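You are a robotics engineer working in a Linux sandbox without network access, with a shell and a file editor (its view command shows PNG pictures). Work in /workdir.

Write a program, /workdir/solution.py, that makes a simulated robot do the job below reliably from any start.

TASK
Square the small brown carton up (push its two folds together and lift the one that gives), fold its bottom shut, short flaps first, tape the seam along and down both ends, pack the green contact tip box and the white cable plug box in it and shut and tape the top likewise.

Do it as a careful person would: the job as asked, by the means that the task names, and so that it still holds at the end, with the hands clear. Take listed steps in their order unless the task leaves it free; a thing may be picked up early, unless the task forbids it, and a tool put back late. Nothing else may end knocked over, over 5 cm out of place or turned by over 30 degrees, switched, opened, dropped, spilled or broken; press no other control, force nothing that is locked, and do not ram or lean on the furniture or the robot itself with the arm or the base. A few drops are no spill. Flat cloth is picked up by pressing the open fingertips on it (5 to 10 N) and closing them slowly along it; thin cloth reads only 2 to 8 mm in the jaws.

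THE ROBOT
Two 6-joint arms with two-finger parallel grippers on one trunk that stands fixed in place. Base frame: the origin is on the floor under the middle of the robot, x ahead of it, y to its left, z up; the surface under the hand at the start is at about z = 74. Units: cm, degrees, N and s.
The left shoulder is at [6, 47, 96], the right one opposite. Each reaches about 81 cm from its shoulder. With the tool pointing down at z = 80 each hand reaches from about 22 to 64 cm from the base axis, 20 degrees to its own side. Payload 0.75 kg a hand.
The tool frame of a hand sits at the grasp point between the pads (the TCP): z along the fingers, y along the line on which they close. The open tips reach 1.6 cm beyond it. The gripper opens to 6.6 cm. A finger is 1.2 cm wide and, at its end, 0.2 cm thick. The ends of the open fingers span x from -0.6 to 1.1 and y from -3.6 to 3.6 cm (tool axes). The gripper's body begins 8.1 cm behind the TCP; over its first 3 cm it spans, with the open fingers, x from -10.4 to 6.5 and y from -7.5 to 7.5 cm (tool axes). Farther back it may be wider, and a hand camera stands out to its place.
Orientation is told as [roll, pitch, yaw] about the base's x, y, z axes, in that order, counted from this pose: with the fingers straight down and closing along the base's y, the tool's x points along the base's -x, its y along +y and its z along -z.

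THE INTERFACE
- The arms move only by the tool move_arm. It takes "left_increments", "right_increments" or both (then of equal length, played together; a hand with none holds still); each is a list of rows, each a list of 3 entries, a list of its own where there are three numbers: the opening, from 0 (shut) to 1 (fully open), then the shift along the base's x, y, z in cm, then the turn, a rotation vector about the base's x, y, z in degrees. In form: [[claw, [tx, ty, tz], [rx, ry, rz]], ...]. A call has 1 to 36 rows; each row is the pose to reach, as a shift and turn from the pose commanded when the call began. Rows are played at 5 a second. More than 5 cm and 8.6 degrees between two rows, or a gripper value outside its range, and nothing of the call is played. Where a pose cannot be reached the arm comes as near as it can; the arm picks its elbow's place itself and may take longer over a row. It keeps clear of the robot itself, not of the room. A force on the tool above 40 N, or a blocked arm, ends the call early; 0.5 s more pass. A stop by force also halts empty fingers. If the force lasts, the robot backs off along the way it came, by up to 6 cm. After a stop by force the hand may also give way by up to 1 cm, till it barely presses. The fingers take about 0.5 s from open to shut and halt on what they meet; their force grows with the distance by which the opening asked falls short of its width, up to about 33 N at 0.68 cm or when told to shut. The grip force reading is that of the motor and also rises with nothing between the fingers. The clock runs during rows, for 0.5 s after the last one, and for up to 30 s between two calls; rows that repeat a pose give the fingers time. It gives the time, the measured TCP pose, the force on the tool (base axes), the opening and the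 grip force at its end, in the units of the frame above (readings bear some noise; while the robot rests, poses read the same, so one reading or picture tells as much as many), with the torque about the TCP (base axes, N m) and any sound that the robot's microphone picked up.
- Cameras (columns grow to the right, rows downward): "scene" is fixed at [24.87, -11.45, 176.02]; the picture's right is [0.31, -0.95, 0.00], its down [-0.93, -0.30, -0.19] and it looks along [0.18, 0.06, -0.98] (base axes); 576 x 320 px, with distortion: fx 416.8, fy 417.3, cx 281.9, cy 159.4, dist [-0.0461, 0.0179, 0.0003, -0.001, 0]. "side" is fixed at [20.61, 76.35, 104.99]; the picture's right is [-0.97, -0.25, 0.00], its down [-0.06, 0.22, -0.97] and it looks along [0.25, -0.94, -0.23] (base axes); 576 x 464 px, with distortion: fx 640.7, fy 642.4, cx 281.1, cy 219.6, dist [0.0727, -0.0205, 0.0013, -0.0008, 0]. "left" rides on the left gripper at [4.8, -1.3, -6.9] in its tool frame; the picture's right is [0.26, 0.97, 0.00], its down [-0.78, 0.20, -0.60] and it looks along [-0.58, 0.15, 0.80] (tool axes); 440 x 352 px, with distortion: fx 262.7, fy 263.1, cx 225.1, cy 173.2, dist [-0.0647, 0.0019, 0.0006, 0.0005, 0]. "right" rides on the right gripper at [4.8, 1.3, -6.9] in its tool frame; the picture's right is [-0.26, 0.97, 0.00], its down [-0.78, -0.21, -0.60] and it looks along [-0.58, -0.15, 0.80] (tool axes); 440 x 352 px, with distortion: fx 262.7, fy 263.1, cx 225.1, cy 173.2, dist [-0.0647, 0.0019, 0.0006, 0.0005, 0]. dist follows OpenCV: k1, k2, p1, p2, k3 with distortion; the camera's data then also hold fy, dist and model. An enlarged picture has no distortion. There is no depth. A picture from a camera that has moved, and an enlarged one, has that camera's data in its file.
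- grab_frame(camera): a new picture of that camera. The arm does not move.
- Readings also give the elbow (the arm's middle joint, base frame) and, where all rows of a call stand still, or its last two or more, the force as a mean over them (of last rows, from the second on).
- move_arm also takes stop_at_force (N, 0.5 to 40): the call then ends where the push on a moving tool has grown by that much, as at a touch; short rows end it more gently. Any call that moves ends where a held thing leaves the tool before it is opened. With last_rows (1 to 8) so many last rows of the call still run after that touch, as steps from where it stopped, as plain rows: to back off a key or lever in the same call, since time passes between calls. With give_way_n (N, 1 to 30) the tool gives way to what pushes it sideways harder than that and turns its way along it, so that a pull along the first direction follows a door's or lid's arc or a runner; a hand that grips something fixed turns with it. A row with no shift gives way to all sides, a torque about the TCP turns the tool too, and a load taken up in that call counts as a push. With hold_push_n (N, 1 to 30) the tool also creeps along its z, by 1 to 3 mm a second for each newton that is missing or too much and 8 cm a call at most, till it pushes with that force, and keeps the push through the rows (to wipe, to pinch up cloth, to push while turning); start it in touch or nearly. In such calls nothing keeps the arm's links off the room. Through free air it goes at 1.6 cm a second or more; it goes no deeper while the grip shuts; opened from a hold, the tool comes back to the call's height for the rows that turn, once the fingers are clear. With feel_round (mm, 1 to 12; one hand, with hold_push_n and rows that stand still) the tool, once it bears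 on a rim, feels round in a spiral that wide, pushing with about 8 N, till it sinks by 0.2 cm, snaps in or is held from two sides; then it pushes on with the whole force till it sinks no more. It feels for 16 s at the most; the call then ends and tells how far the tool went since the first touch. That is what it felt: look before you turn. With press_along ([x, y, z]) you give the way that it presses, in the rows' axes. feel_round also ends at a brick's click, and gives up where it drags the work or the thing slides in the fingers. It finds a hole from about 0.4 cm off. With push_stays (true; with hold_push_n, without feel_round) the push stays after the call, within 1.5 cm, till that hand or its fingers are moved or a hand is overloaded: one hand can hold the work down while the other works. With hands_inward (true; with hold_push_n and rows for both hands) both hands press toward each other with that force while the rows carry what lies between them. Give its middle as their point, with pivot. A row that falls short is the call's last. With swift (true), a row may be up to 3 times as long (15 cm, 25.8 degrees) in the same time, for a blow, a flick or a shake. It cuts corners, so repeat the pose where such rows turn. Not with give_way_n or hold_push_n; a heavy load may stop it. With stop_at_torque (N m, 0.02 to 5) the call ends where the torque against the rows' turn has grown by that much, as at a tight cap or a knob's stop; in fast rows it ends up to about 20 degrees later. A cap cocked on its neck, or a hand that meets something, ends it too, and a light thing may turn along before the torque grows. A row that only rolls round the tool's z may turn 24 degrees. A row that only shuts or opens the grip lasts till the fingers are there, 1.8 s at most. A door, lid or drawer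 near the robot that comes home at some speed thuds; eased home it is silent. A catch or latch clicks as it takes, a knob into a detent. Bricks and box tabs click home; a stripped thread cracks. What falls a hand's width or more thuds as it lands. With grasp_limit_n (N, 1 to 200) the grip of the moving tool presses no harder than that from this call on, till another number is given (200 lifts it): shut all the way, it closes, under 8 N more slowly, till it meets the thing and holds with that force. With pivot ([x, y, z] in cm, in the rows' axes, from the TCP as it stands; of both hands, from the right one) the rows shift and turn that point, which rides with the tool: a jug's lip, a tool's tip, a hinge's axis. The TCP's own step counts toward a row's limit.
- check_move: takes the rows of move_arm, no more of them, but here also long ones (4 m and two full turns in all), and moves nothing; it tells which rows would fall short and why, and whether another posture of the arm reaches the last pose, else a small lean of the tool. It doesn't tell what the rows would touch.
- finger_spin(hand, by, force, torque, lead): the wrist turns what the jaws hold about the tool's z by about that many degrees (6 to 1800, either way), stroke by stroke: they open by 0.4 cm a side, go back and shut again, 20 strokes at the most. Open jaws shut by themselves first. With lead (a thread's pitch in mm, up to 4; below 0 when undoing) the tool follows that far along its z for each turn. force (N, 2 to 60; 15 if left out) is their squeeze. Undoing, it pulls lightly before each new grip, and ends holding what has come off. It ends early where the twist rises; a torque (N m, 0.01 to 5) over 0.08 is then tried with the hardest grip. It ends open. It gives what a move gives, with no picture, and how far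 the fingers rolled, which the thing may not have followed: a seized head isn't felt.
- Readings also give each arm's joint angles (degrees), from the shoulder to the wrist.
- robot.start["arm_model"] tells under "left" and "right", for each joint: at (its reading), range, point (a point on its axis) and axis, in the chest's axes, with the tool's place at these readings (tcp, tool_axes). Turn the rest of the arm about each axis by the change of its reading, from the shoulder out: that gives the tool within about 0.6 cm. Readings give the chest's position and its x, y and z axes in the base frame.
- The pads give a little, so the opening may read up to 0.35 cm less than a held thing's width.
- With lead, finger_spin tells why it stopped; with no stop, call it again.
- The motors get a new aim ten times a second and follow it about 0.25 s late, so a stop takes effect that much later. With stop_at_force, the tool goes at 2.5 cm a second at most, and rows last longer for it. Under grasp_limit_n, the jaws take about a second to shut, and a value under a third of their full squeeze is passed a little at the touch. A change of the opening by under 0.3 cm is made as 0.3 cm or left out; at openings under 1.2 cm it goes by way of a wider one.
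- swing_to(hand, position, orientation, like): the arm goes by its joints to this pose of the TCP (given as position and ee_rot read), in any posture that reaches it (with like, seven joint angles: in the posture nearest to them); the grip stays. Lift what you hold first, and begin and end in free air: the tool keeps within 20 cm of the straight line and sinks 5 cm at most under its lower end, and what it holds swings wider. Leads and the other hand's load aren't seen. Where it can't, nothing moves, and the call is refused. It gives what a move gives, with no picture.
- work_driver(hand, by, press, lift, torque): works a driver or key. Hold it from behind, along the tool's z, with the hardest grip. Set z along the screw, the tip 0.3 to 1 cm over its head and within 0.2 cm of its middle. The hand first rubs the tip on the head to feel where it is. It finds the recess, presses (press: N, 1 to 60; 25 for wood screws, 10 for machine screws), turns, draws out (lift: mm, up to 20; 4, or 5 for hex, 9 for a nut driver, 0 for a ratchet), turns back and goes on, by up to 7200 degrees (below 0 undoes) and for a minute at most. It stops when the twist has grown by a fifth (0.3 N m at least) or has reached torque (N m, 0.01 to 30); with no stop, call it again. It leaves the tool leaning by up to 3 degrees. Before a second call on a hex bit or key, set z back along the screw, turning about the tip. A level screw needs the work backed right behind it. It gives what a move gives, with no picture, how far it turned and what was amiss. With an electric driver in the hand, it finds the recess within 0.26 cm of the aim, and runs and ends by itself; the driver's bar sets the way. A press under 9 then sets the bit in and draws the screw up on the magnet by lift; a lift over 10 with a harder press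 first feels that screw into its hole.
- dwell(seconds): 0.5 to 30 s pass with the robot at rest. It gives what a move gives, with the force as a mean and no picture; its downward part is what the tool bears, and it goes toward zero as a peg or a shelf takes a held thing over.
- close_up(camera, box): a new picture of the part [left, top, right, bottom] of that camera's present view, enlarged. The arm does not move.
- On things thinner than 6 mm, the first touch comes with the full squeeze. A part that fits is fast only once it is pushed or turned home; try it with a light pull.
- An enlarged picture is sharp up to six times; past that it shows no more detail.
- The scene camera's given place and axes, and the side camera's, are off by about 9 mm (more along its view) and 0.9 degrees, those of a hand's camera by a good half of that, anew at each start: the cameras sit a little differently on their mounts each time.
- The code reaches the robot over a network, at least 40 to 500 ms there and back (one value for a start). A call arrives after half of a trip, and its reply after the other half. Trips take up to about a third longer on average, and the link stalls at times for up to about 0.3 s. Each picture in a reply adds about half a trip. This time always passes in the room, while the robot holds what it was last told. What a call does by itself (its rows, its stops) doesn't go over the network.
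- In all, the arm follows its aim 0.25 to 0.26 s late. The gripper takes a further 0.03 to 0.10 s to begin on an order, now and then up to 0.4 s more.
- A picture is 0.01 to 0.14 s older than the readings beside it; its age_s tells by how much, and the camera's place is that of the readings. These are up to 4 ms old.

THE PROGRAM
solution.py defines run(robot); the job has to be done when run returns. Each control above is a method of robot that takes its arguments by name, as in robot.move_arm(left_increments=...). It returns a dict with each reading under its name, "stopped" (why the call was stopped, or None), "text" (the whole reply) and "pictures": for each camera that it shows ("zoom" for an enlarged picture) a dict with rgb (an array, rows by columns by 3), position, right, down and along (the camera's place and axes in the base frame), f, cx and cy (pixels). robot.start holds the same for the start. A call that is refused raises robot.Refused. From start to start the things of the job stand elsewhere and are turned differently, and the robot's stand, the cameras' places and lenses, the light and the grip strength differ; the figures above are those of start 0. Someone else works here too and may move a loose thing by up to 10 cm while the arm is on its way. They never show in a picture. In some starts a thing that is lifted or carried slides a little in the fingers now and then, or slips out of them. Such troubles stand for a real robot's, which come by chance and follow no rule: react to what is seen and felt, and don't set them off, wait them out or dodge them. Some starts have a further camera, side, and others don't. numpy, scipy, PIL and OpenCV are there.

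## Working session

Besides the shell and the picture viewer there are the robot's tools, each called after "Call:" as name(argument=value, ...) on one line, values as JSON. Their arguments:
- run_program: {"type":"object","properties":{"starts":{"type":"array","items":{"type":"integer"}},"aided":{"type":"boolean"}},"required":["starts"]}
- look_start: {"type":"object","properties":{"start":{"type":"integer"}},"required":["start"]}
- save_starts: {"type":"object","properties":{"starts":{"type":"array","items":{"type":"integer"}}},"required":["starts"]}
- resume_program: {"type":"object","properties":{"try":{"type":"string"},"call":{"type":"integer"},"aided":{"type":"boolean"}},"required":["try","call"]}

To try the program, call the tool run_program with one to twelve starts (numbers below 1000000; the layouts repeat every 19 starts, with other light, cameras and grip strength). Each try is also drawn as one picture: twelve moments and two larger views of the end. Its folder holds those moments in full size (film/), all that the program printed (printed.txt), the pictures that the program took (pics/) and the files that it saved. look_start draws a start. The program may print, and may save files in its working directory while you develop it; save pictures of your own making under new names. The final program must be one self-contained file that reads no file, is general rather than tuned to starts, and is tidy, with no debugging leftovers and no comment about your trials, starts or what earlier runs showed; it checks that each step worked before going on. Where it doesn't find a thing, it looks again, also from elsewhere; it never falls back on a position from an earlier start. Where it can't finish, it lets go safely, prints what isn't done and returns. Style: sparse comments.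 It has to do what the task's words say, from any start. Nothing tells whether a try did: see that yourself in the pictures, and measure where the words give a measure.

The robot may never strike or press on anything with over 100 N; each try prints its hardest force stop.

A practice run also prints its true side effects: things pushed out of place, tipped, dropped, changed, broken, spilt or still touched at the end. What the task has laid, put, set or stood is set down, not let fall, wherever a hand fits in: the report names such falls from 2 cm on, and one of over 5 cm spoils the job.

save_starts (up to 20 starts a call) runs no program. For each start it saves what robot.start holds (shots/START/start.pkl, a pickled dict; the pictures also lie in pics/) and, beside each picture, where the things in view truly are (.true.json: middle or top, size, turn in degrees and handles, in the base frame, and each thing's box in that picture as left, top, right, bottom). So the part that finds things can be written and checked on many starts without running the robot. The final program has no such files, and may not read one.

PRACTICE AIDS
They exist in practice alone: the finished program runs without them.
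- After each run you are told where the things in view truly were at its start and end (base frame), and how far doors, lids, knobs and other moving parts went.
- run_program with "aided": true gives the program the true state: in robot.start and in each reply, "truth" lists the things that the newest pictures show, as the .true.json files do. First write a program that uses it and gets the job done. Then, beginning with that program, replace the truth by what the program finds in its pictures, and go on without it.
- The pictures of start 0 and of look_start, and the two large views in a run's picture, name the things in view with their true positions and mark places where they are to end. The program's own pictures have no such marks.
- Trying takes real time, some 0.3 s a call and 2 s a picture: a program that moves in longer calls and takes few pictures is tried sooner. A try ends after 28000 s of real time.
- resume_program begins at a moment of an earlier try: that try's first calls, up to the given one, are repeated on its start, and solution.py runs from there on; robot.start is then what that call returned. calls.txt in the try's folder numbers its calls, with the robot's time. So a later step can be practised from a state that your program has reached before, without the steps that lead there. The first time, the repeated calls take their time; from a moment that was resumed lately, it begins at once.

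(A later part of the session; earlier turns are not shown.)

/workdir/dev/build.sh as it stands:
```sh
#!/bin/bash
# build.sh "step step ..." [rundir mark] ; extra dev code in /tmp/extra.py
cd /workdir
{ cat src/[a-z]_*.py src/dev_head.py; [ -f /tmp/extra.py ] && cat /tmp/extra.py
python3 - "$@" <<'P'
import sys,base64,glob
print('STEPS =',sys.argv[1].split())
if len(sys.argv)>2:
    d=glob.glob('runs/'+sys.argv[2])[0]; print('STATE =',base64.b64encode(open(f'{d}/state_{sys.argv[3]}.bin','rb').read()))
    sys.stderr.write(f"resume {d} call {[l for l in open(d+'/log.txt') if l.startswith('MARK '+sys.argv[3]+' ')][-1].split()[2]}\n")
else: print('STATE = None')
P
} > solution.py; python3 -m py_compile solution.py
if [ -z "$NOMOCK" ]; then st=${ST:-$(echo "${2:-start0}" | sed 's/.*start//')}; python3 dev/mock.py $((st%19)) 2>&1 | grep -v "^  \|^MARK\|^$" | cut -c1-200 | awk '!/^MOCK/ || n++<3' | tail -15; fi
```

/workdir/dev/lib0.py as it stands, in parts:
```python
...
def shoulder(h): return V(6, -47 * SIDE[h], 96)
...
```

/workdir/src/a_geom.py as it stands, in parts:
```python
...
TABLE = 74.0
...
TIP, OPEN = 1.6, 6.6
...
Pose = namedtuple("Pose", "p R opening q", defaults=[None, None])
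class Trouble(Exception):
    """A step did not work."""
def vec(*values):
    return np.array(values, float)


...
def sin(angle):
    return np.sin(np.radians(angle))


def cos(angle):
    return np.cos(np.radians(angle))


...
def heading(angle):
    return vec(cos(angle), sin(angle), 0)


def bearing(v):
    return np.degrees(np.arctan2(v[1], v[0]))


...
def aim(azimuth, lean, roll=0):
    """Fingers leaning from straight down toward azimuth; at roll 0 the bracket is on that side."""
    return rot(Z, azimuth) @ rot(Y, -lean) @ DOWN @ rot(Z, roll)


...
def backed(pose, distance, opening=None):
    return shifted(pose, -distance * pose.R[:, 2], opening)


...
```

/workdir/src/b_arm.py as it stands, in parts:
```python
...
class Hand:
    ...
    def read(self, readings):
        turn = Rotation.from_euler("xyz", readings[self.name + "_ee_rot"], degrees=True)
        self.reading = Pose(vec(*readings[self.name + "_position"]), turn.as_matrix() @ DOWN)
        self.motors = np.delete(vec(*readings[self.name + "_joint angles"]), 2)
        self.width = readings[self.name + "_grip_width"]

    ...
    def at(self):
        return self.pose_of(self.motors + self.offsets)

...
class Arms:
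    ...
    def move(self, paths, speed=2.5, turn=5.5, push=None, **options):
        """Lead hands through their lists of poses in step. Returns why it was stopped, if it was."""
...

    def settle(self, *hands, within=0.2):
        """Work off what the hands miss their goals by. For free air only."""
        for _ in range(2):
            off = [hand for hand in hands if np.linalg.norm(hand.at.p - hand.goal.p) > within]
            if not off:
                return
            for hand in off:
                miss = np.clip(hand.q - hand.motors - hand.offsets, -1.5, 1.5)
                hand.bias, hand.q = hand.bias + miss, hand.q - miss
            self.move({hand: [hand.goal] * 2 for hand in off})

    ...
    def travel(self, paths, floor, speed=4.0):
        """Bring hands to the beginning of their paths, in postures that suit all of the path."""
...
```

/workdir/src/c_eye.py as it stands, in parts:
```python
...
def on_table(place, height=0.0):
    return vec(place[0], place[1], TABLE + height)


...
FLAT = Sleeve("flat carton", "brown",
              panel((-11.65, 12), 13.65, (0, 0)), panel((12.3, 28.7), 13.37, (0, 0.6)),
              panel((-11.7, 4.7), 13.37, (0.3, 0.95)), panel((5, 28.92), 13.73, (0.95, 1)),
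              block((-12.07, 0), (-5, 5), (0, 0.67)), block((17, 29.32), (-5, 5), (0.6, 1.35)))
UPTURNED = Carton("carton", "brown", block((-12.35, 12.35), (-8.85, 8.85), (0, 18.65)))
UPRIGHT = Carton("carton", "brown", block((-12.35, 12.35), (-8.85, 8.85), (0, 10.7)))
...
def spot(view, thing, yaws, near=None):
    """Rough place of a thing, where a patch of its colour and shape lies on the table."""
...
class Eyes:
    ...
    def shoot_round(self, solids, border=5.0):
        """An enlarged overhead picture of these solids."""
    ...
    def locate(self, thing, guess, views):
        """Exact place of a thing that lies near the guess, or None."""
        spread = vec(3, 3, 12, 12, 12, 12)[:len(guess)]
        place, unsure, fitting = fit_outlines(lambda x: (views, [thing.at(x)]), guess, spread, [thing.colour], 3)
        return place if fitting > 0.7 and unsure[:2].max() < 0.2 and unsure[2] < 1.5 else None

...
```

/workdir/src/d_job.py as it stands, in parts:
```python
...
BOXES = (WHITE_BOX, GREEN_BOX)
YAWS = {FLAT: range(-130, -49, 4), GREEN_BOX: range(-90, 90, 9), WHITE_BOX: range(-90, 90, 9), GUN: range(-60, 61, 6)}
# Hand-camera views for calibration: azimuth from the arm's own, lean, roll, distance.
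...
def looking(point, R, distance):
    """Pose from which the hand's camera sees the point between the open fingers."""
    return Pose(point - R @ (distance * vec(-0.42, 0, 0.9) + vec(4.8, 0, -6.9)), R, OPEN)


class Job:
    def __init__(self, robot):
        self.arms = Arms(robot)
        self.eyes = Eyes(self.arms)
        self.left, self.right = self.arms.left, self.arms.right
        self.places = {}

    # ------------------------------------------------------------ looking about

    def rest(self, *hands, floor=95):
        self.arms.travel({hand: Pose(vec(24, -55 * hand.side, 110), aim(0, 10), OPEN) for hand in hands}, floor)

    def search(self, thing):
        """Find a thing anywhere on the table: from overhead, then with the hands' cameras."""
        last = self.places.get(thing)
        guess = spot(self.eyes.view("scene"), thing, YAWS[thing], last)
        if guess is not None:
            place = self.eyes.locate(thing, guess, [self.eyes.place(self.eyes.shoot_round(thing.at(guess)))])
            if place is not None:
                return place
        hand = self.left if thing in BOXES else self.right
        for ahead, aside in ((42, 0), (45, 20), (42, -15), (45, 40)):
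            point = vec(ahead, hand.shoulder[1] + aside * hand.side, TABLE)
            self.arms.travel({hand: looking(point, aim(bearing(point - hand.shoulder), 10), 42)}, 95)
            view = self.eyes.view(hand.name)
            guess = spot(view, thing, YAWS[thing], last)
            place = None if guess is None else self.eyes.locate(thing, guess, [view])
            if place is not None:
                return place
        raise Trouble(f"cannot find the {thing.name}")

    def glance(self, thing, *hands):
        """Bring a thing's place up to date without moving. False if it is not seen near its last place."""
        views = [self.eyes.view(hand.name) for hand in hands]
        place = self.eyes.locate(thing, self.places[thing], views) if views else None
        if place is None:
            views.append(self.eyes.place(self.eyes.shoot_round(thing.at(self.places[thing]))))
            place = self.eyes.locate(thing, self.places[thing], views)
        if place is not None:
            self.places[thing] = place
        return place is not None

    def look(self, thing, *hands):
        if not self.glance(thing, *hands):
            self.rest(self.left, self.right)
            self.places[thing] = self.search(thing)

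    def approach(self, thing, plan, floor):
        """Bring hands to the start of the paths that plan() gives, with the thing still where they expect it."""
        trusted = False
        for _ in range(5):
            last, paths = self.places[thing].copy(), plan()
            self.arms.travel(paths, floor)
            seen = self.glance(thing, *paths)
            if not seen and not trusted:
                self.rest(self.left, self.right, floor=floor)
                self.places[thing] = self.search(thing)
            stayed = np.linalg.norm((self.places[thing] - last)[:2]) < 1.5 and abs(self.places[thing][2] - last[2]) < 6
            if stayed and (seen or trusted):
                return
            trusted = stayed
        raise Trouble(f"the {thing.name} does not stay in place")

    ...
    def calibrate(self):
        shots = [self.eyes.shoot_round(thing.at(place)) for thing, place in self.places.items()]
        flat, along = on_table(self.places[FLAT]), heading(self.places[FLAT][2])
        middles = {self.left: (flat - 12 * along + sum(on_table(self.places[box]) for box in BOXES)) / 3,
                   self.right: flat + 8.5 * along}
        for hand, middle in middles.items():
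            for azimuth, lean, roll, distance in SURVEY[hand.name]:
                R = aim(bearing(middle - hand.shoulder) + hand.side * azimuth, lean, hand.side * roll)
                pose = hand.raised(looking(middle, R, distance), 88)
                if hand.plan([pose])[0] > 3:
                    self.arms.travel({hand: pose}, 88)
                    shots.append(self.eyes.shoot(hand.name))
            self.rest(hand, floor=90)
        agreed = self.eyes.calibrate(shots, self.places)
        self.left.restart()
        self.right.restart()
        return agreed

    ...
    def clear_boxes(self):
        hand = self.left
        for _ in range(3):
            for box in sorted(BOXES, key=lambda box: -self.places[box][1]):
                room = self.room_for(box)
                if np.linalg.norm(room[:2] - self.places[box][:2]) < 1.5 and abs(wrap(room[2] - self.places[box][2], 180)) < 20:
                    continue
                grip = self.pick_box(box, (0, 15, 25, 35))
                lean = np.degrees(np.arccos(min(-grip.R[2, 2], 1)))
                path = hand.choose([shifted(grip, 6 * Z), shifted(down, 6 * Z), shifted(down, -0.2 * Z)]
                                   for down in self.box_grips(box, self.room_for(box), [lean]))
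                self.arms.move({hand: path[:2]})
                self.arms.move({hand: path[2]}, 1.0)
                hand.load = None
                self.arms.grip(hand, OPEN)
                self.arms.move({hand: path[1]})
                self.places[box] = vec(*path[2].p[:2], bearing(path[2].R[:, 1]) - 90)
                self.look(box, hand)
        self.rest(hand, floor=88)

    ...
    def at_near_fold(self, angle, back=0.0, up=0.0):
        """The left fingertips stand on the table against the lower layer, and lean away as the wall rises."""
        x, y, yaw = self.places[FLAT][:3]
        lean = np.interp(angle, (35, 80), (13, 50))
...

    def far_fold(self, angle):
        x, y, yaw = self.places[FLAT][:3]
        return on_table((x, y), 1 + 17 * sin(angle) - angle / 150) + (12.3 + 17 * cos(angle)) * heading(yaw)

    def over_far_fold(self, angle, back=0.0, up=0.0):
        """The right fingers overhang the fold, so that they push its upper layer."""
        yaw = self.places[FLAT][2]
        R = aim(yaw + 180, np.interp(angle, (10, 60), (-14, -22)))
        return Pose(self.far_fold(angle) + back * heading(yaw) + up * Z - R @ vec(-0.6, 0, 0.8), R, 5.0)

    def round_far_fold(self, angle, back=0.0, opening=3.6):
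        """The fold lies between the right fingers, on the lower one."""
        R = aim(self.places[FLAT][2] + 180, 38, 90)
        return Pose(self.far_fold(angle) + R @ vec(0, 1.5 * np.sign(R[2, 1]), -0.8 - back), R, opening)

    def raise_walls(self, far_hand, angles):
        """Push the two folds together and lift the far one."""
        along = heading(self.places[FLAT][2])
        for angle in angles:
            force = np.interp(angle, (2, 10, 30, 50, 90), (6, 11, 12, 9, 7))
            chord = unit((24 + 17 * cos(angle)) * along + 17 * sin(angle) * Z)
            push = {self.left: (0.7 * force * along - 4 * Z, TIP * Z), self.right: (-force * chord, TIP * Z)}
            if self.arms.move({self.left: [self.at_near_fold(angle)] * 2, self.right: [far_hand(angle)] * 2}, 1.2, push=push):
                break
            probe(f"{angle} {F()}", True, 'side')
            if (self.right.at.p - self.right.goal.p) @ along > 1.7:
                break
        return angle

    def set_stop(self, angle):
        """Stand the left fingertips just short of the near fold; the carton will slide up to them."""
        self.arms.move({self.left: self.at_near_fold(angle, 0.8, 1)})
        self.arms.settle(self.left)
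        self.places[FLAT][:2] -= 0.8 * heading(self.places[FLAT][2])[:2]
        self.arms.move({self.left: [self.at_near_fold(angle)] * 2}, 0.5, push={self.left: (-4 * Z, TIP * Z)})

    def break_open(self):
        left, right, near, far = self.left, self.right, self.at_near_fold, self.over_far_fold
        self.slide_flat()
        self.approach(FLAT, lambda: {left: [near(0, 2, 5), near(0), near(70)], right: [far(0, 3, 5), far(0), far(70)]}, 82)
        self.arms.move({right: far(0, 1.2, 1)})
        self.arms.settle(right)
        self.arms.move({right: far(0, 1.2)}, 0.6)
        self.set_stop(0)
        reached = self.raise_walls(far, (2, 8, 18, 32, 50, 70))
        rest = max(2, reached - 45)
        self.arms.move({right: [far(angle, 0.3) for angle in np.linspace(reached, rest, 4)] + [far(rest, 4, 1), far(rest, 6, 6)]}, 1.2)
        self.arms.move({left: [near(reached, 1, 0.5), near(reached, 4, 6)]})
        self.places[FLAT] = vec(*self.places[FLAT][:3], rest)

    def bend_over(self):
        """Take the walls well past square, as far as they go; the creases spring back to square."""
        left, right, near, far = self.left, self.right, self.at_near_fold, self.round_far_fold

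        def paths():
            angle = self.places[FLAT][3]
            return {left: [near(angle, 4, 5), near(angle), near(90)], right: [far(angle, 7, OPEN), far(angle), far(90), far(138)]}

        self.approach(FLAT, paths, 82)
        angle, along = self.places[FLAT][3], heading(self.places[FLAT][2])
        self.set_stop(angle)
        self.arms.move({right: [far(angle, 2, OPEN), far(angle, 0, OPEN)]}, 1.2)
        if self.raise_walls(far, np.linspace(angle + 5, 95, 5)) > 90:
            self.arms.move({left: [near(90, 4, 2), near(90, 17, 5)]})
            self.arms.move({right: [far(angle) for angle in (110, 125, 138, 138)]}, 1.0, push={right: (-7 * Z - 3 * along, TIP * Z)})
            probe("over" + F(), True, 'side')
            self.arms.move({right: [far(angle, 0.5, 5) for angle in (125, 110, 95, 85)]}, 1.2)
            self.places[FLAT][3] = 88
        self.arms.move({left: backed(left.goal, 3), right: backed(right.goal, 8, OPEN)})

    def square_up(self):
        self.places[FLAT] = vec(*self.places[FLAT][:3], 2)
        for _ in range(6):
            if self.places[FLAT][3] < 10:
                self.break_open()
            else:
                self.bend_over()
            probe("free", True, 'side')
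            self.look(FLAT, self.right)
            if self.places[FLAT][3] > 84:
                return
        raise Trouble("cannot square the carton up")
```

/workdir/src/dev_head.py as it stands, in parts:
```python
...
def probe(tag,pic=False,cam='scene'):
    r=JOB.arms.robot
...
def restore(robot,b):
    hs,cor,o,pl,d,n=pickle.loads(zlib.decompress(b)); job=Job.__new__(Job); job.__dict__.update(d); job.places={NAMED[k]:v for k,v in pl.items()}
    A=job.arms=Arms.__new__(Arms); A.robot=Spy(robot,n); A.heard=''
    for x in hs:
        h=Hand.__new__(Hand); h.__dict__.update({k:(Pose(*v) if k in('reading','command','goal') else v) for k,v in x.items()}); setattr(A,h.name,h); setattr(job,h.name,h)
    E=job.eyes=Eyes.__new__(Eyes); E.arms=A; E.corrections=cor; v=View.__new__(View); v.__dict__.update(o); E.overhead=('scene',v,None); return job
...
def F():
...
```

```bash
cd /workdir && cat $(ls -d runs/* | tail -1)/log.txt | cut -c1-200
```

```text
  see 79 flat  [ 42.13  -5.79 -89.55   2.3 ] [ 0.03 -0.29 -0.55]
   85 2  F l[-9. 14. 17.] r[-5. -4.  1.] l[-0.11 -0.05  0.07] r[0.12 0.82 0.07] W2.0 c:[42.2, -4.5, 74.2] y-89.0 t0
   87 8  F l[-4. 12. 11.] r[-0. -7. -4.] l[ 0.2  -0.34  0.1 ] r[ 0.07  0.72 -0.17] W2.0 c:[41.8, -4.6, 74.6] y-89.0 t2
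   89 18  F l[-3. 12. 10.] r[  0. -12.  -3.] l[ 0.26 -0.48  0.08] r[ 0.14  0.21 -0.24] W2.0 c:[42.0, -4.6, 75.4] y-89.0 t6
   91 32  F l[-4. 11. 11.] r[-0. -9. -3.] l[ 0.26 -0.48  0.08] r[ 0.09  0.28 -0.36] W29.3 c:[42.0, -4.8, 74.2] y-89.0 t0
   93 50  F l[ 7. -3.  3.] r[ -6. -10.   4.] l[ 0.2  -0.31  0.1 ] r[ 0.14  0.21 -0.21] W47.4 c:[42.0, -4.6, 74.3] y-89.0 t1
   95 70  F l[ 3.  4. 12.] r[ -3. -11.  10.] l[ 0.25 -0.11  0.19] r[0.2  0.12 0.05] W67.6 c:[42.0, -4.4, 74.4] y-89.0 t1
   98 free l[-0.12  0.29 -0.51] r[ 0.06  0.01 -0.16] W13.6 c:[42.2, -4.6, 74.2] y-89.0 t0
  see 99 flat  None near [ 42.13  -4.99 -89.55  25.  ] 
  see 100 flat  [ 42.25  -4.84 -89.86  13.94] [ 0.05 -0.24 -0.86]
  see 103 flat  [ 42.24  -4.95 -90.11  13.63] [ 0.04 -0.35 -1.11]
   108 18.634093258618595  F l[-4. 11. 10.] r[-0. -2. -4.] l[ 0.07 -0.3   0.1 ] r[-0.77  1.06 -0.39] W20.6 c:[42.2, -3.7, 74.2] y-90.0 t0
   110 37.72556994396395  F l[ 6. -2.  3.] r[ 0. -2. -4.] l[-0.02 -0.36  0.01] r[-0.5   0.77 -0.41] W35.5 c:[42.3, -3.8, 74.5] y-90.0 t2
   112 56.8170466293093  F l[ 5. -0.  4.] r[ 1. -2. -4.] l[-0.02 -0.27  0.2 ] r[-0.53  0.31 -0.75] W48.3 c:[42.2, -3.7, 75.2] y-90.0 t3
   114 75.90852331465464  F l[ 0.  7. 15.] r[ -6. -11.   5.] l[0.07 0.1  0.19] r[ 0.2  -0.14 -0.64] W69.6 c:[42.4, -3.5, 75.1] y-89.0 t2
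  >> 115 stopped in row 4 (right hand): the held thing left the tool; the commanded pose is now the measured one
   118 over F l[ 3. -1. -3.] r[-5. -6.  2.] l[ 0.09 -0.19  0.85] r[-0.65 -0.03 -1.54] W24.7 c:[42.3, 6.3, 74.2] y-91.0 t0
   121 free l[ 0.14 -0.3   0.8 ] r[0.25 0.08 0.48] W24.7 c:[42.3, 6.3, 74.2] y-91.0 t0
  see 122 flat  None near [ 42.24  -4.15 -90.11  88.  ] 
  see 123 flat  None near [ 42.24  -4.15 -90.11  88.  ] 
  see 126 flat  None near [ 42.  -8. -90.  88.] 
  see 134 flat  None near [ 42.33  -8.67 -90.    88.  ] 
FAILED cannot find the flat carton
```

```bash
cd /workdir && python3 - <<'P'
p='/workdir/src/d_job.py'; s=open(p).read()
i=s.index("    def far_fold(self"); j=s.index("    def set_stop")
s=s[:i]+'''    def far_fold(self, angle):
        x, y, yaw = self.places[FLAT][:3]
        return on_table((x, y), 0.7 + 17 * sin(angle)) + (12.4 + 17 * cos(angle)) * heading(yaw)

    def over_far_fold(self, angle, back=0.0, up=0.0):
        """The right fingers overhang the fold, so that they push its upper layer."""
        yaw = self.places[FLAT][2]
        R = aim(yaw + 180, np.interp(angle, (10, 60), (-14, -22)))
        return Pose(self.far_fold(angle) + back * heading(yaw) + (up + 0.3 - angle / 150) * Z - R @ vec(-0.6, 0, 0.8), R, 5.0)

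    def round_far_fold(self, angle, back=0.0):
        """One right finger lies behind the fold; the other comes to bear on the top wall."""
        yaw = self.places[FLAT][2]
        R = aim(yaw + 180, 38, 90)
        depth, opening = (np.interp(angle, (35, 80), ends) for ends in ((1.3, 2.2), (6, 3.6)))
        tip = self.far_fold(angle) - depth * (Z + heading(yaw) / np.tan(np.radians(max(angle, 52))))
        return Pose(tip + R @ vec(0, opening / 2 * np.sign(R[2, 1]), -TIP - back), R, opening)

    def raise_walls(self, far_hand, angles):
        """Push the two folds together and lift the far one. Returns the angle reached."""
        along, reached = heading(self.places[FLAT][2]), self.places[FLAT][3]
        for angle in angles:
            force = np.interp(angle, (2, 10, 30, 50, 90), (6, 11, 12, 9, 5))
            down = np.interp(angle, (0, 75, 92), (0, 4, 11))
            push = {self.left: (0.7 * force * along - 4 * Z, TIP * Z), self.right: (-force * along - down * Z, TIP * Z)}
            stopped = self.arms.press({self.left: self.at_near_fold(angle), self.right: far_hand(angle)}, push)
            probe(f"{angle:.0f} {F()}", True, 'side')
            if stopped or (self.right.at.p - self.right.goal.p) @ along > 1.7:
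                break
            reached = angle
        return reached

'''+s[j:]
s=s.replace("far(0), far(70)]}","far(0), far(80)]}").replace("near(0), near(70)]","near(0), near(80)]").replace("(2, 8, 18, 32, 50, 70))","(2, 8, 18, 32, 55, 74))").replace("rest = max(2, reached - 45)","rest = max(2, reached - 55)")
s=s.replace("far(angle, 7, OPEN), far(angle), far(90)","far(angle, 7), far(angle), far(90)").replace("[far(angle, 2, OPEN), far(angle, 0, OPEN)]","far(angle)")
i=s.index("        if self.raise_walls(far, np"); j=s.index("    def square_up")
s=s[:i]+'''        if self.raise_walls(far, np.linspace(angle + 5, 97, 5)) > 90:
            self.arms.move({left: [near(90, 4, 2), near(90, 17, 5)]})
            for angle, force in ((107, 3.5), (120, 2), (130, 1), (137, 0)):
                self.arms.press({right: far(angle)}, {right: (-10 * Z - force * along, TIP * Z)})
                probe("over" + F(), True, 'side')
            for angle in (120, 100, 90):
                self.arms.press({right: far(angle, 0.8)}, None)
            self.places[FLAT][3] = 88
        self.arms.press({left: backed(left.goal, 3), right: backed(right.goal, 8, OPEN)}, None)

'''+s[j:]
i=s.index("    def search(self"); j=s.index("    def glance(self")
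s=s[:i]+'''    def search(self, thing):
        """Find a thing anywhere on the table: from overhead, then with the hands' cameras."""
        last = self.places.get(thing)
        hints = [last] + [vec(*last[:3], *angles) for angles in (() if last is None else SHAPES.get(thing, ()))]
        hand, view = self.left if thing in BOXES else self.right, self.eyes.view("scene")
        for ahead, aside in ((42, 0), (45, 20), (42, -15), (45, 40), (None, None)):
            for hint in hints:
                guess = spot(view, thing, YAWS[thing], hint)
                if guess is not None:
                    place = self.eyes.locate(thing, guess, [view, self.eyes.place(self.eyes.shoot_round(thing.at(guess)))])
                    if place is not None:
                        return place
            if ahead is None:
                raise Trouble(f"cannot find the {thing.name}")
            point = vec(ahead, hand.shoulder[1] + aside * hand.side, TABLE)
            self.arms.travel({hand: looking(point, aim(bearing(point - hand.shoulder), 10), 46)}, self.floor)
            view = self.eyes.view(hand.name)

'''+s[j:]
s=s.replace("GUN: range(-60, 61, 6)}","GUN: range(-60, 61, 6),\n        UPTURNED: range(-140, 40, 5), UPRIGHT: range(-140, 40, 5)}\nSHAPES = {FLAT: [(88,), (55,), (25,), (2,)]}")
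s=s.replace("        self.places = {}\n","        self.places = {}\n        self.floor = 95\n")
s=s.replace("def rest(self, *hands, floor=95):","def rest(self, *hands):").replace("for hand in hands}, floor)","for hand in hands}, self.floor)")
s=s.replace("self.rest(self.left, self.right, floor=floor)","self.rest(self.left, self.right)").replace("self.rest(hand, floor=90)","self.rest(hand)").replace("self.rest(hand, floor=88)","self.rest(hand)")
open(p,'w').write(s)
p='/workdir/src/b_arm.py'; s=open(p).read()
s=s.replace('''    def settle(self''','''    def press(self, poses, push, speed=1.2):
        """Move to poses in touch with something, which the robot may mistake for a hold that is lost."""
        for _ in range(4):
            stopped = self.move({hand: [pose] * 2 for hand, pose in poses.items()}, speed, push=push)
            if not stopped or "left the tool" not in stopped:
                break
        return stopped

    def settle(self''')
open(p,'w').write(s)
p='/workdir/src/dev_head.py'; s=open(p).read()
s=s.replace("job=Job.__new__(Job); job.__dict__.update(d);","job=Job.__new__(Job); job.floor=95; job.__dict__.update(d);")
open(p,'w').write(s)
P
dev/build.sh "square_up" 044_start0 slide_flat
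```

```text
== 0 rows 303resume runs/044_start0 call 76
```

Call:
resume_program(try="044_start0", call=76, aided=true)

```text
start 0: the program ran to its end; ended at 324 s after 166 calls; force stops 0; side effects: none; picture: runs/052_start0/film.png
truly, at the start (base frame, cm): small brown carton middle [46.1, -7.1, 74.2], turned -90.0 degrees; green contact tip box middle [40.8, 17.8, 75.7], turned 77.0 degrees; small brown carton inside top [41.7, -7.1, 82.8], turned -90.0 degrees; white cable plug box middle [56.5, 21.0, 76.2], turned -20.0 degrees; small brown carton left bottom flap middle [37.1, -3.7, 74.9], turned to 0.0 degrees (shut 90.0, open 0.0); small brown carton left wall middle [46.1, -3.6, 74.9], turned to 2.0 degrees (shut 90.0, open 0.0); small brown carton front bottom flap middle [36.8, -7.2, 74.2], turned to 0.0 degrees (shut 90.0, open 0.0); small brown carton back bottom flap middle [36.9, -24.2, 75.2], turned to 0.0 degrees (shut 90.0, open 0.0); small brown carton left top flap middle [55.1, -3.5, 74.9], turned to 0.0 degrees (shut 90.0, open 0.0); folded orange t-shirt middle [51.0, 46.6, 76.9], turned -89.0 degrees; folded orange t-shirt middle [51.6, 45.8, 74.9], turned -91.0 degrees; small brown carton back wall middle [46.3, -24.1, 75.2], turned to 178.0 degrees (shut 90.0, open 0.0); small brown carton front top flap middle [55.5, -7.1, 74.2], turned to 0.0 degrees (shut 90.0, open 0.0)
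truly, at the end (base frame, cm): small brown carton middle [42.1, -4.1, 74.2], turned -90.0 degrees; green contact tip box middle [35.4, 23.9, 75.7], turned 77.0 degrees; small brown carton inside top [37.6, -4.2, 82.8], turned -90.0 degrees; white cable plug box middle [53.0, 21.6, 76.2], turned -14.0 degrees; small brown carton left wall middle [42.1, -0.6, 74.9], turned to 2.0 degrees (shut 90.0, open 0.0); small brown carton left bottom flap middle [33.1, -0.7, 74.9], turned to 0.0 degrees (shut 90.0, open 0.0); small brown carton left top flap middle [51.1, -0.6, 74.9], turned to 0.0 degrees (shut 90.0, open 0.0); small brown carton right wall middle [42.2, -24.7, 74.5], turned to 2.0 degrees (shut 90.0, open 0.0); red tape gun middle [46.1, -54.4, 76.9], turned 8.0 degrees; small brown carton right top flap middle [51.2, -24.6, 74.5], turned to -0.0 degrees (shut 90.0, open 0.0); small brown carton back wall middle [42.2, -21.1, 75.2], turned to 178.0 degrees (shut 90.0, open 0.0); small brown carton front bottom flap middle [32.7, -4.2, 74.2], turned to 0.1 degrees (shut 90.0, open 0.0); small brown carton front top flap middle [51.5, -4.1, 74.2], turned to 0.1 degrees (shut 90.0, open 0.0); small brown carton back top flap middle [51.6, -21.1, 75.2], turned to 0.0 degrees (shut 90.0, open 0.0); small brown carton back bottom flap middle [32.8, -21.2, 75.2], turned to 0.0 degrees (shut 90.0, open 0.0); folded orange t-shirt middle [51.6, 45.8, 74.9], turned -91.0 degrees
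truly, parts that move: small brown carton left bottom flap turns from 90 (shut) to 0 (open) degrees: 0 at the start, 0 to 0 on the way, 0 at the end; small brown carton left wall turns from 90 (shut) to 0 (open) degrees: 2 at the start, 2 to 2 on the way, 2 at the end; small brown carton front bottom flap turns from 90 (shut) to 0 (open) degrees: 0 at the start, 0 to 0.1 on the way, 0.1 at the end; small brown carton back bottom flap turns from 90 (shut) to 0 (open) degrees: 0 at the start, 0 to 0 on the way, 0 at the end; small brown carton left top flap turns from 90 (shut) to 0 (open) degrees: 0 at the start, 0 to 0 on the way, 0 at the end; small brown carton back wall turns from 90 (shut) to 0 (open) degrees: 178 at the start, 178 to 178 on the way, 178 at the end; small brown carton front top flap turns from 90 (shut) to 0 (open) degrees: 0 at the start, 0 to 0.1 on the way, 0.1 at the end; small brown carton back top flap turns from 90 (shut) to 0 (open) degrees: 0 at the start, 0 to 0 on the way, 0 at the end
```

```bash
cd /workdir && cat $(ls -d runs/* | tail -1)/log.txt | cut -c1-200
```

```text
  see 79 flat  [ 42.26  -5.85 -89.6    2.57] [ 0.16 -0.35 -0.6 ]
   85 2  F l[-8. 13. 18.] r[-5. -3.  1.] l[ 0.06 -0.12  0.03] r[0.1  0.82 0.03] W2.0 c:[42.1, -4.6, 74.2] y-89.0 t0
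   87 8  F l[-9. 15. 16.] r[ 0. -1. -4.] l[ 0.09 -0.14  0.03] r[ 0.11  1.34 -0.02] W2.0 c:[42.1, -4.5, 74.2] y-89.0 t0
   89 18  F l[-7. 13. 11.] r[-0. -1. -3.] l[ 0.03 -0.63  0.1 ] r[ 0.06  1.55 -0.09] W2.0 c:[42.0, -5.0, 74.2] y-89.0 t0
   91 32  F l[-7. 14. 11.] r[-0.  0. -3.] l[-0.04 -0.69  0.05] r[-0.22  1.48 -0.29] W2.0 c:[42.0, -5.0, 74.2] y-89.0 t0
   93 55  F l[ 6. -4.  2.] r[-6. -5. -1.] l[ 0.   -0.48  0.17] r[-0.33  0.99 -0.4 ] W2.0 c:[42.1, -5.0, 74.2] y-89.0 t0
   95 74  F l[ 2.  1. 12.] r[-6. -7. -1.] l[ 0.03 -0.21  0.24] r[-0.62  0.96 -0.93] W2.0 c:[42.1, -5.0, 74.2] y-89.0 t0
   98 free l[-0.28  0.22 -0.53] r[-0.08  0.06 -0.21] W2.0 c:[42.1, -5.0, 74.2] y-89.0 t0
  see 99 flat  None near [ 42.26  -5.05 -89.6   19.  ] 
  see 100 flat  [ 42.14  -5.22 -89.34   2.56] [ 0.04 -0.22 -0.34]
  see 103 flat  [ 42.17  -5.21 -89.23   1.91] [ 0.07 -0.21 -0.23]
   109 2  F l[-7. 14. 14.] r[-4. -3.  1.] l[ 0.   -0.11  0.02] r[-0.14  0.77 -0.02] W2.0 c:[42.1, -4.0, 74.2] y-89.0 t0
   111 8  F l[-6. 12. 13.] r[-1. -1. -3.] l[ 0.09 -0.27  0.1 ] r[-0.09  1.25  0.04] W2.0 c:[42.1, -3.9, 74.2] y-89.0 t0
   113 18  F l[-6. 11.  8.] r[-0. -1. -4.] l[-0.06 -0.64  0.08] r[-0.24  1.56 -0.1 ] W2.0 c:[42.0, -4.3, 74.2] y-89.0 t0
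   115 32  F l[-1.  8. 11.] r[ 2.  0. -3.] l[-0.1  -0.69  0.  ] r[-0.24  1.51 -0.25] W2.0 c:[42.1, -4.4, 74.2] y-89.0 t0
   117 55  F l[ 7. -5.  2.] r[-5. -4. -1.] l[-0.03 -0.53  0.21] r[-0.47  1.04 -0.42] W2.0 c:[42.1, -4.4, 74.2] y-89.0 t0
   119 74  F l[ 2.  2. 12.] r[-5. -6. -0.] l[-0.05 -0.19  0.23] r[-0.56  0.9  -0.81] W2.0 c:[42.1, -4.4, 74.2] y-89.0 t0
   122 free l[-0.29  0.18 -0.49] r[ 0.07  0.08 -0.18] W2.0 c:[42.1, -4.4, 74.2] y-89.0 t0
  see 123 flat  None near [ 42.16  -4.41 -89.23  19.  ] 
  see 124 flat  [ 42.16  -4.6  -89.4    2.45] [ 0.06 -0.2  -0.4 ]
  see 126 flat  None near [ 42.16  -4.6  -89.4    2.45] 
  see 127 flat  [ 42.15  -4.63 -89.33   2.11] [ 0.05 -0.23 -0.33]
   130 drag l[-0.3   0.33 -0.34] r[-0.27  0.25  0.09] 
  see 132 flat  None near [ 42.    -6.12 -90.     2.11] 
  see 133 flat  [ 42.07  -5.75 -89.26   2.27] [ 0.07 -0.25 -0.26]
  see 136 flat  [ 42.18  -5.77 -89.12   2.32] [ 0.18 -0.27 -0.12]
   144 2  F l[-8. 11. 21.] r[-4. -2.  1.] l[-0.32  0.45  0.05] r[-0.21  0.79 -0.24] W2.0 c:[42.0, -4.4, 74.2] y-89.0 t0
   146 8  F l[-10.  14.  19.] r[-0. -1. -4.] l[-0.32  0.45  0.05] r[-0.09  1.29  0.02] W2.0 c:[42.0, -4.3, 74.2] y-89.0 t0
   148 18  F l[-7. 12. 13.] r[-1. -2. -4.] l[-0.32  0.31  0.06] r[-0.11  1.53 -0.04] W2.0 c:[42.0, -4.3, 74.2] y-89.0 t0
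   150 32  F l[-6. 11.  9.] r[ 1. -1. -4.] l[-0.35  0.19  0.03] r[-0.21  1.43 -0.18] W2.0 c:[42.0, -4.3, 74.2] y-89.0 t0
   152 55  F l[ 4. -1.  2.] r[-5. -5. -1.] l[-0.26 -0.13  0.12] r[-0.39  1.08 -0.44] W2.0 c:[42.0, -4.5, 74.2] y-89.0 t0
   154 74  F l[-3.  6. 12.] r[-6. -6. -1.] l[-0.25 -0.01  0.27] r[-0.61  0.84 -0.87] W2.0 c:[42.0, -4.5, 74.2] y-89.0 t0
   157 free l[-0.25  0.13 -0.15] r[-0.    0.06 -0.24] W2.0 c:[42.0, -4.5, 74.2] y-89.0 t0
  see 158 flat  None near [ 42.17  -4.97 -89.12  19.  ] 
  see 159 flat  [ 42.11  -4.71 -89.62   2.75] [ 0.11 -0.21 -0.62]
  see 162 flat  [ 42.08  -4.76 -89.63   2.12] [ 0.08 -0.26 -0.63]
   170 2  F l[-8. 14. 16.] r[-2. -2.  2.] l[-0.03 -0.14  0.04] r[0.15 0.89 0.67] W2.0 c:[42.0, -4.3, 74.2] y-89.0 t0
   172 8  F l[-5. 13. 14.] r[ 0. -1. -4.] l[ 0.08 -0.22  0.1 ] r[0.07 1.23 0.63] W2.0 c:[42.0, -4.3, 74.2] y-89.0 t0
   174 18  F l[-3.  9. 10.] r[-1. -1. -5.] l[-0.01 -0.38  0.04] r[-0.    1.51  0.5 ] W2.0 c:[42.0, -4.3, 74.2] y-89.0 t0
   176 32  F l[-3.  9.  7.] r[ 0. -0. -3.] l[-0.01 -0.52  0.09] r[-0.03  1.45  0.28] W2.0 c:[42.0, -4.3, 74.2] y-89.0 t0
   178 55  F l[ 8. -7.  3.] r[-5. -5.  0.] l[-0.07 -0.55  0.12] r[-0.42  0.98  0.27] W2.0 c:[42.0, -4.3, 74.2] y-89.0 t0
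   180 74  F l[ 2.  1. 12.] r[-6. -6. -1.] l[ 0.01 -0.31  0.28] r[-0.6   0.91 -0.2 ] W2.0 c:[42.0, -4.3, 74.2] y-89.0 t0
   183 free l[-0.34  0.14 -0.51] r[-0.09 -0.14  0.27] W2.0 c:[42.0, -4.3, 74.2] y-89.0 t0
  see 184 flat  None near [ 42.08  -3.96 -89.63  19.  ] 
  see 185 flat  [ 42.14  -4.56 -89.74   2.29] [ 0.14 -0.26 -0.74]
  see 187 flat  None near [ 42.14  -4.56 -89.74   2.29] 
  see 188 flat  [ 42.13  -4.57 -89.68   2.18] [ 0.13 -0.27 -0.68]
   191 drag l[-0.49  0.26 -0.46] r[-0.24  0.42  0.14] 
  see 193 flat  None near [ 42.    -6.12 -90.     2.18] 
  see 194 flat  [ 42.19  -5.65 -89.64   2.49] [ 0.09 -0.25 -0.64]
  see 197 flat  [ 42.24  -5.62 -89.6    2.11] [ 0.14 -0.22 -0.6 ]
   203 2  F l[-9. 14. 20.] r[-4. -3.  0.] l[-0.09 -0.03  0.05] r[-0.07  0.75 -0.2 ] W2.0 c:[42.1, -4.3, 74.2] y-89.0 t0
   205 8  F l[-6. 13. 10.] r[-1. -1. -4.] l[ 0.04 -0.43  0.03] r[0.03 1.31 0.03] W2.0 c:[42.0, -4.5, 74.2] y-89.0 t0
   207 18  F l[-3. 10. 11.] r[-0. -0. -4.] l[ 0.07 -0.51  0.05] r[-0.09  1.44  0.02] W2.0 c:[42.1, -4.6, 74.2] y-89.0 t0
   209 32  F l[-2. 10. 11.] r[ 1. -0. -5.] l[ 0.1  -0.58  0.1 ] r[-0.21  1.46 -0.29] W2.0 c:[42.1, -4.6, 74.2] y-89.0 t0
   211 55  F l[ 7. -4.  4.] r[-5. -4. -0.] l[ 0.11 -0.36  0.22] r[-0.41  1.21 -0.36] W2.0 c:[42.1, -4.6, 74.2] y-89.0 t0
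   213 74  F l[ 4. -0.  9.] r[-5. -6. -1.] l[ 0.11 -0.1   0.27] r[-0.59  0.94 -0.87] W2.0 c:[42.1, -4.6, 74.2] y-89.0 t0
   216 free l[-0.26  0.34 -0.49] r[-0.05 -0.03 -0.23] W2.0 c:[42.1, -4.6, 74.2] y-89.0 t0
  see 217 flat  None near [ 42.24  -4.82 -89.6   19.  ] 
  see 218 flat  [ 42.17  -4.87 -89.76   2.39] [ 0.07 -0.27 -0.76]
  see 221 flat  [ 42.25  -4.86 -89.66   2.13] [ 0.15 -0.26 -0.66]
   227 2  F l[-11.  14.  17.] r[-4. -3.  0.] l[-0.1  -0.07  0.04] r[-0.22  0.68 -0.13] W2.0 c:[42.1, -3.7, 74.2] y-90.0 t0
   229 8  F l[-8. 14. 14.] r[-1. -1. -5.] l[-0.11 -0.17  0.  ] r[-0.04  1.35 -0.06] W2.0 c:[42.1, -3.5, 74.2] y-89.0 t0
   231 18  F l[-4.  9.  8.] r[ 0. -1. -4.] l[ 0.   -0.55  0.03] r[-0.12  1.53 -0.08] W2.0 c:[42.0, -3.9, 74.2] y-89.0 t0
   233 32  F l[-3.  9.  7.] r[-1. -0. -4.] l[ 0.   -0.55  0.03] r[-0.33  1.52 -0.36] W2.0 c:[42.0, -3.9, 74.2] y-89.0 t0
   235 55  F l[ 7. -8.  1.] r[-6. -5. -1.] l[-0.12 -0.56  0.12] r[-0.42  1.01 -0.48] W2.0 c:[42.1, -4.1, 74.2] y-90.0 t0
   237 74  F l[ 1.  1. 11.] r[-6. -6. -1.] l[-0.04 -0.3   0.28] r[-0.62  0.86 -0.82] W2.0 c:[42.1, -4.1, 74.2] y-90.0 t0
   240 free l[-0.24  0.22 -0.53] r[ 0.   -0.04 -0.24] W2.0 c:[42.1, -4.1, 74.2] y-90.0 t0
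  see 241 flat  None near [ 42.25  -4.06 -89.66  19.  ] 
  see 242 flat  [ 42.21  -4.37 -90.06   2.01] [ 0.11 -0.27 -0.06]
FAILED cannot square the carton up
```

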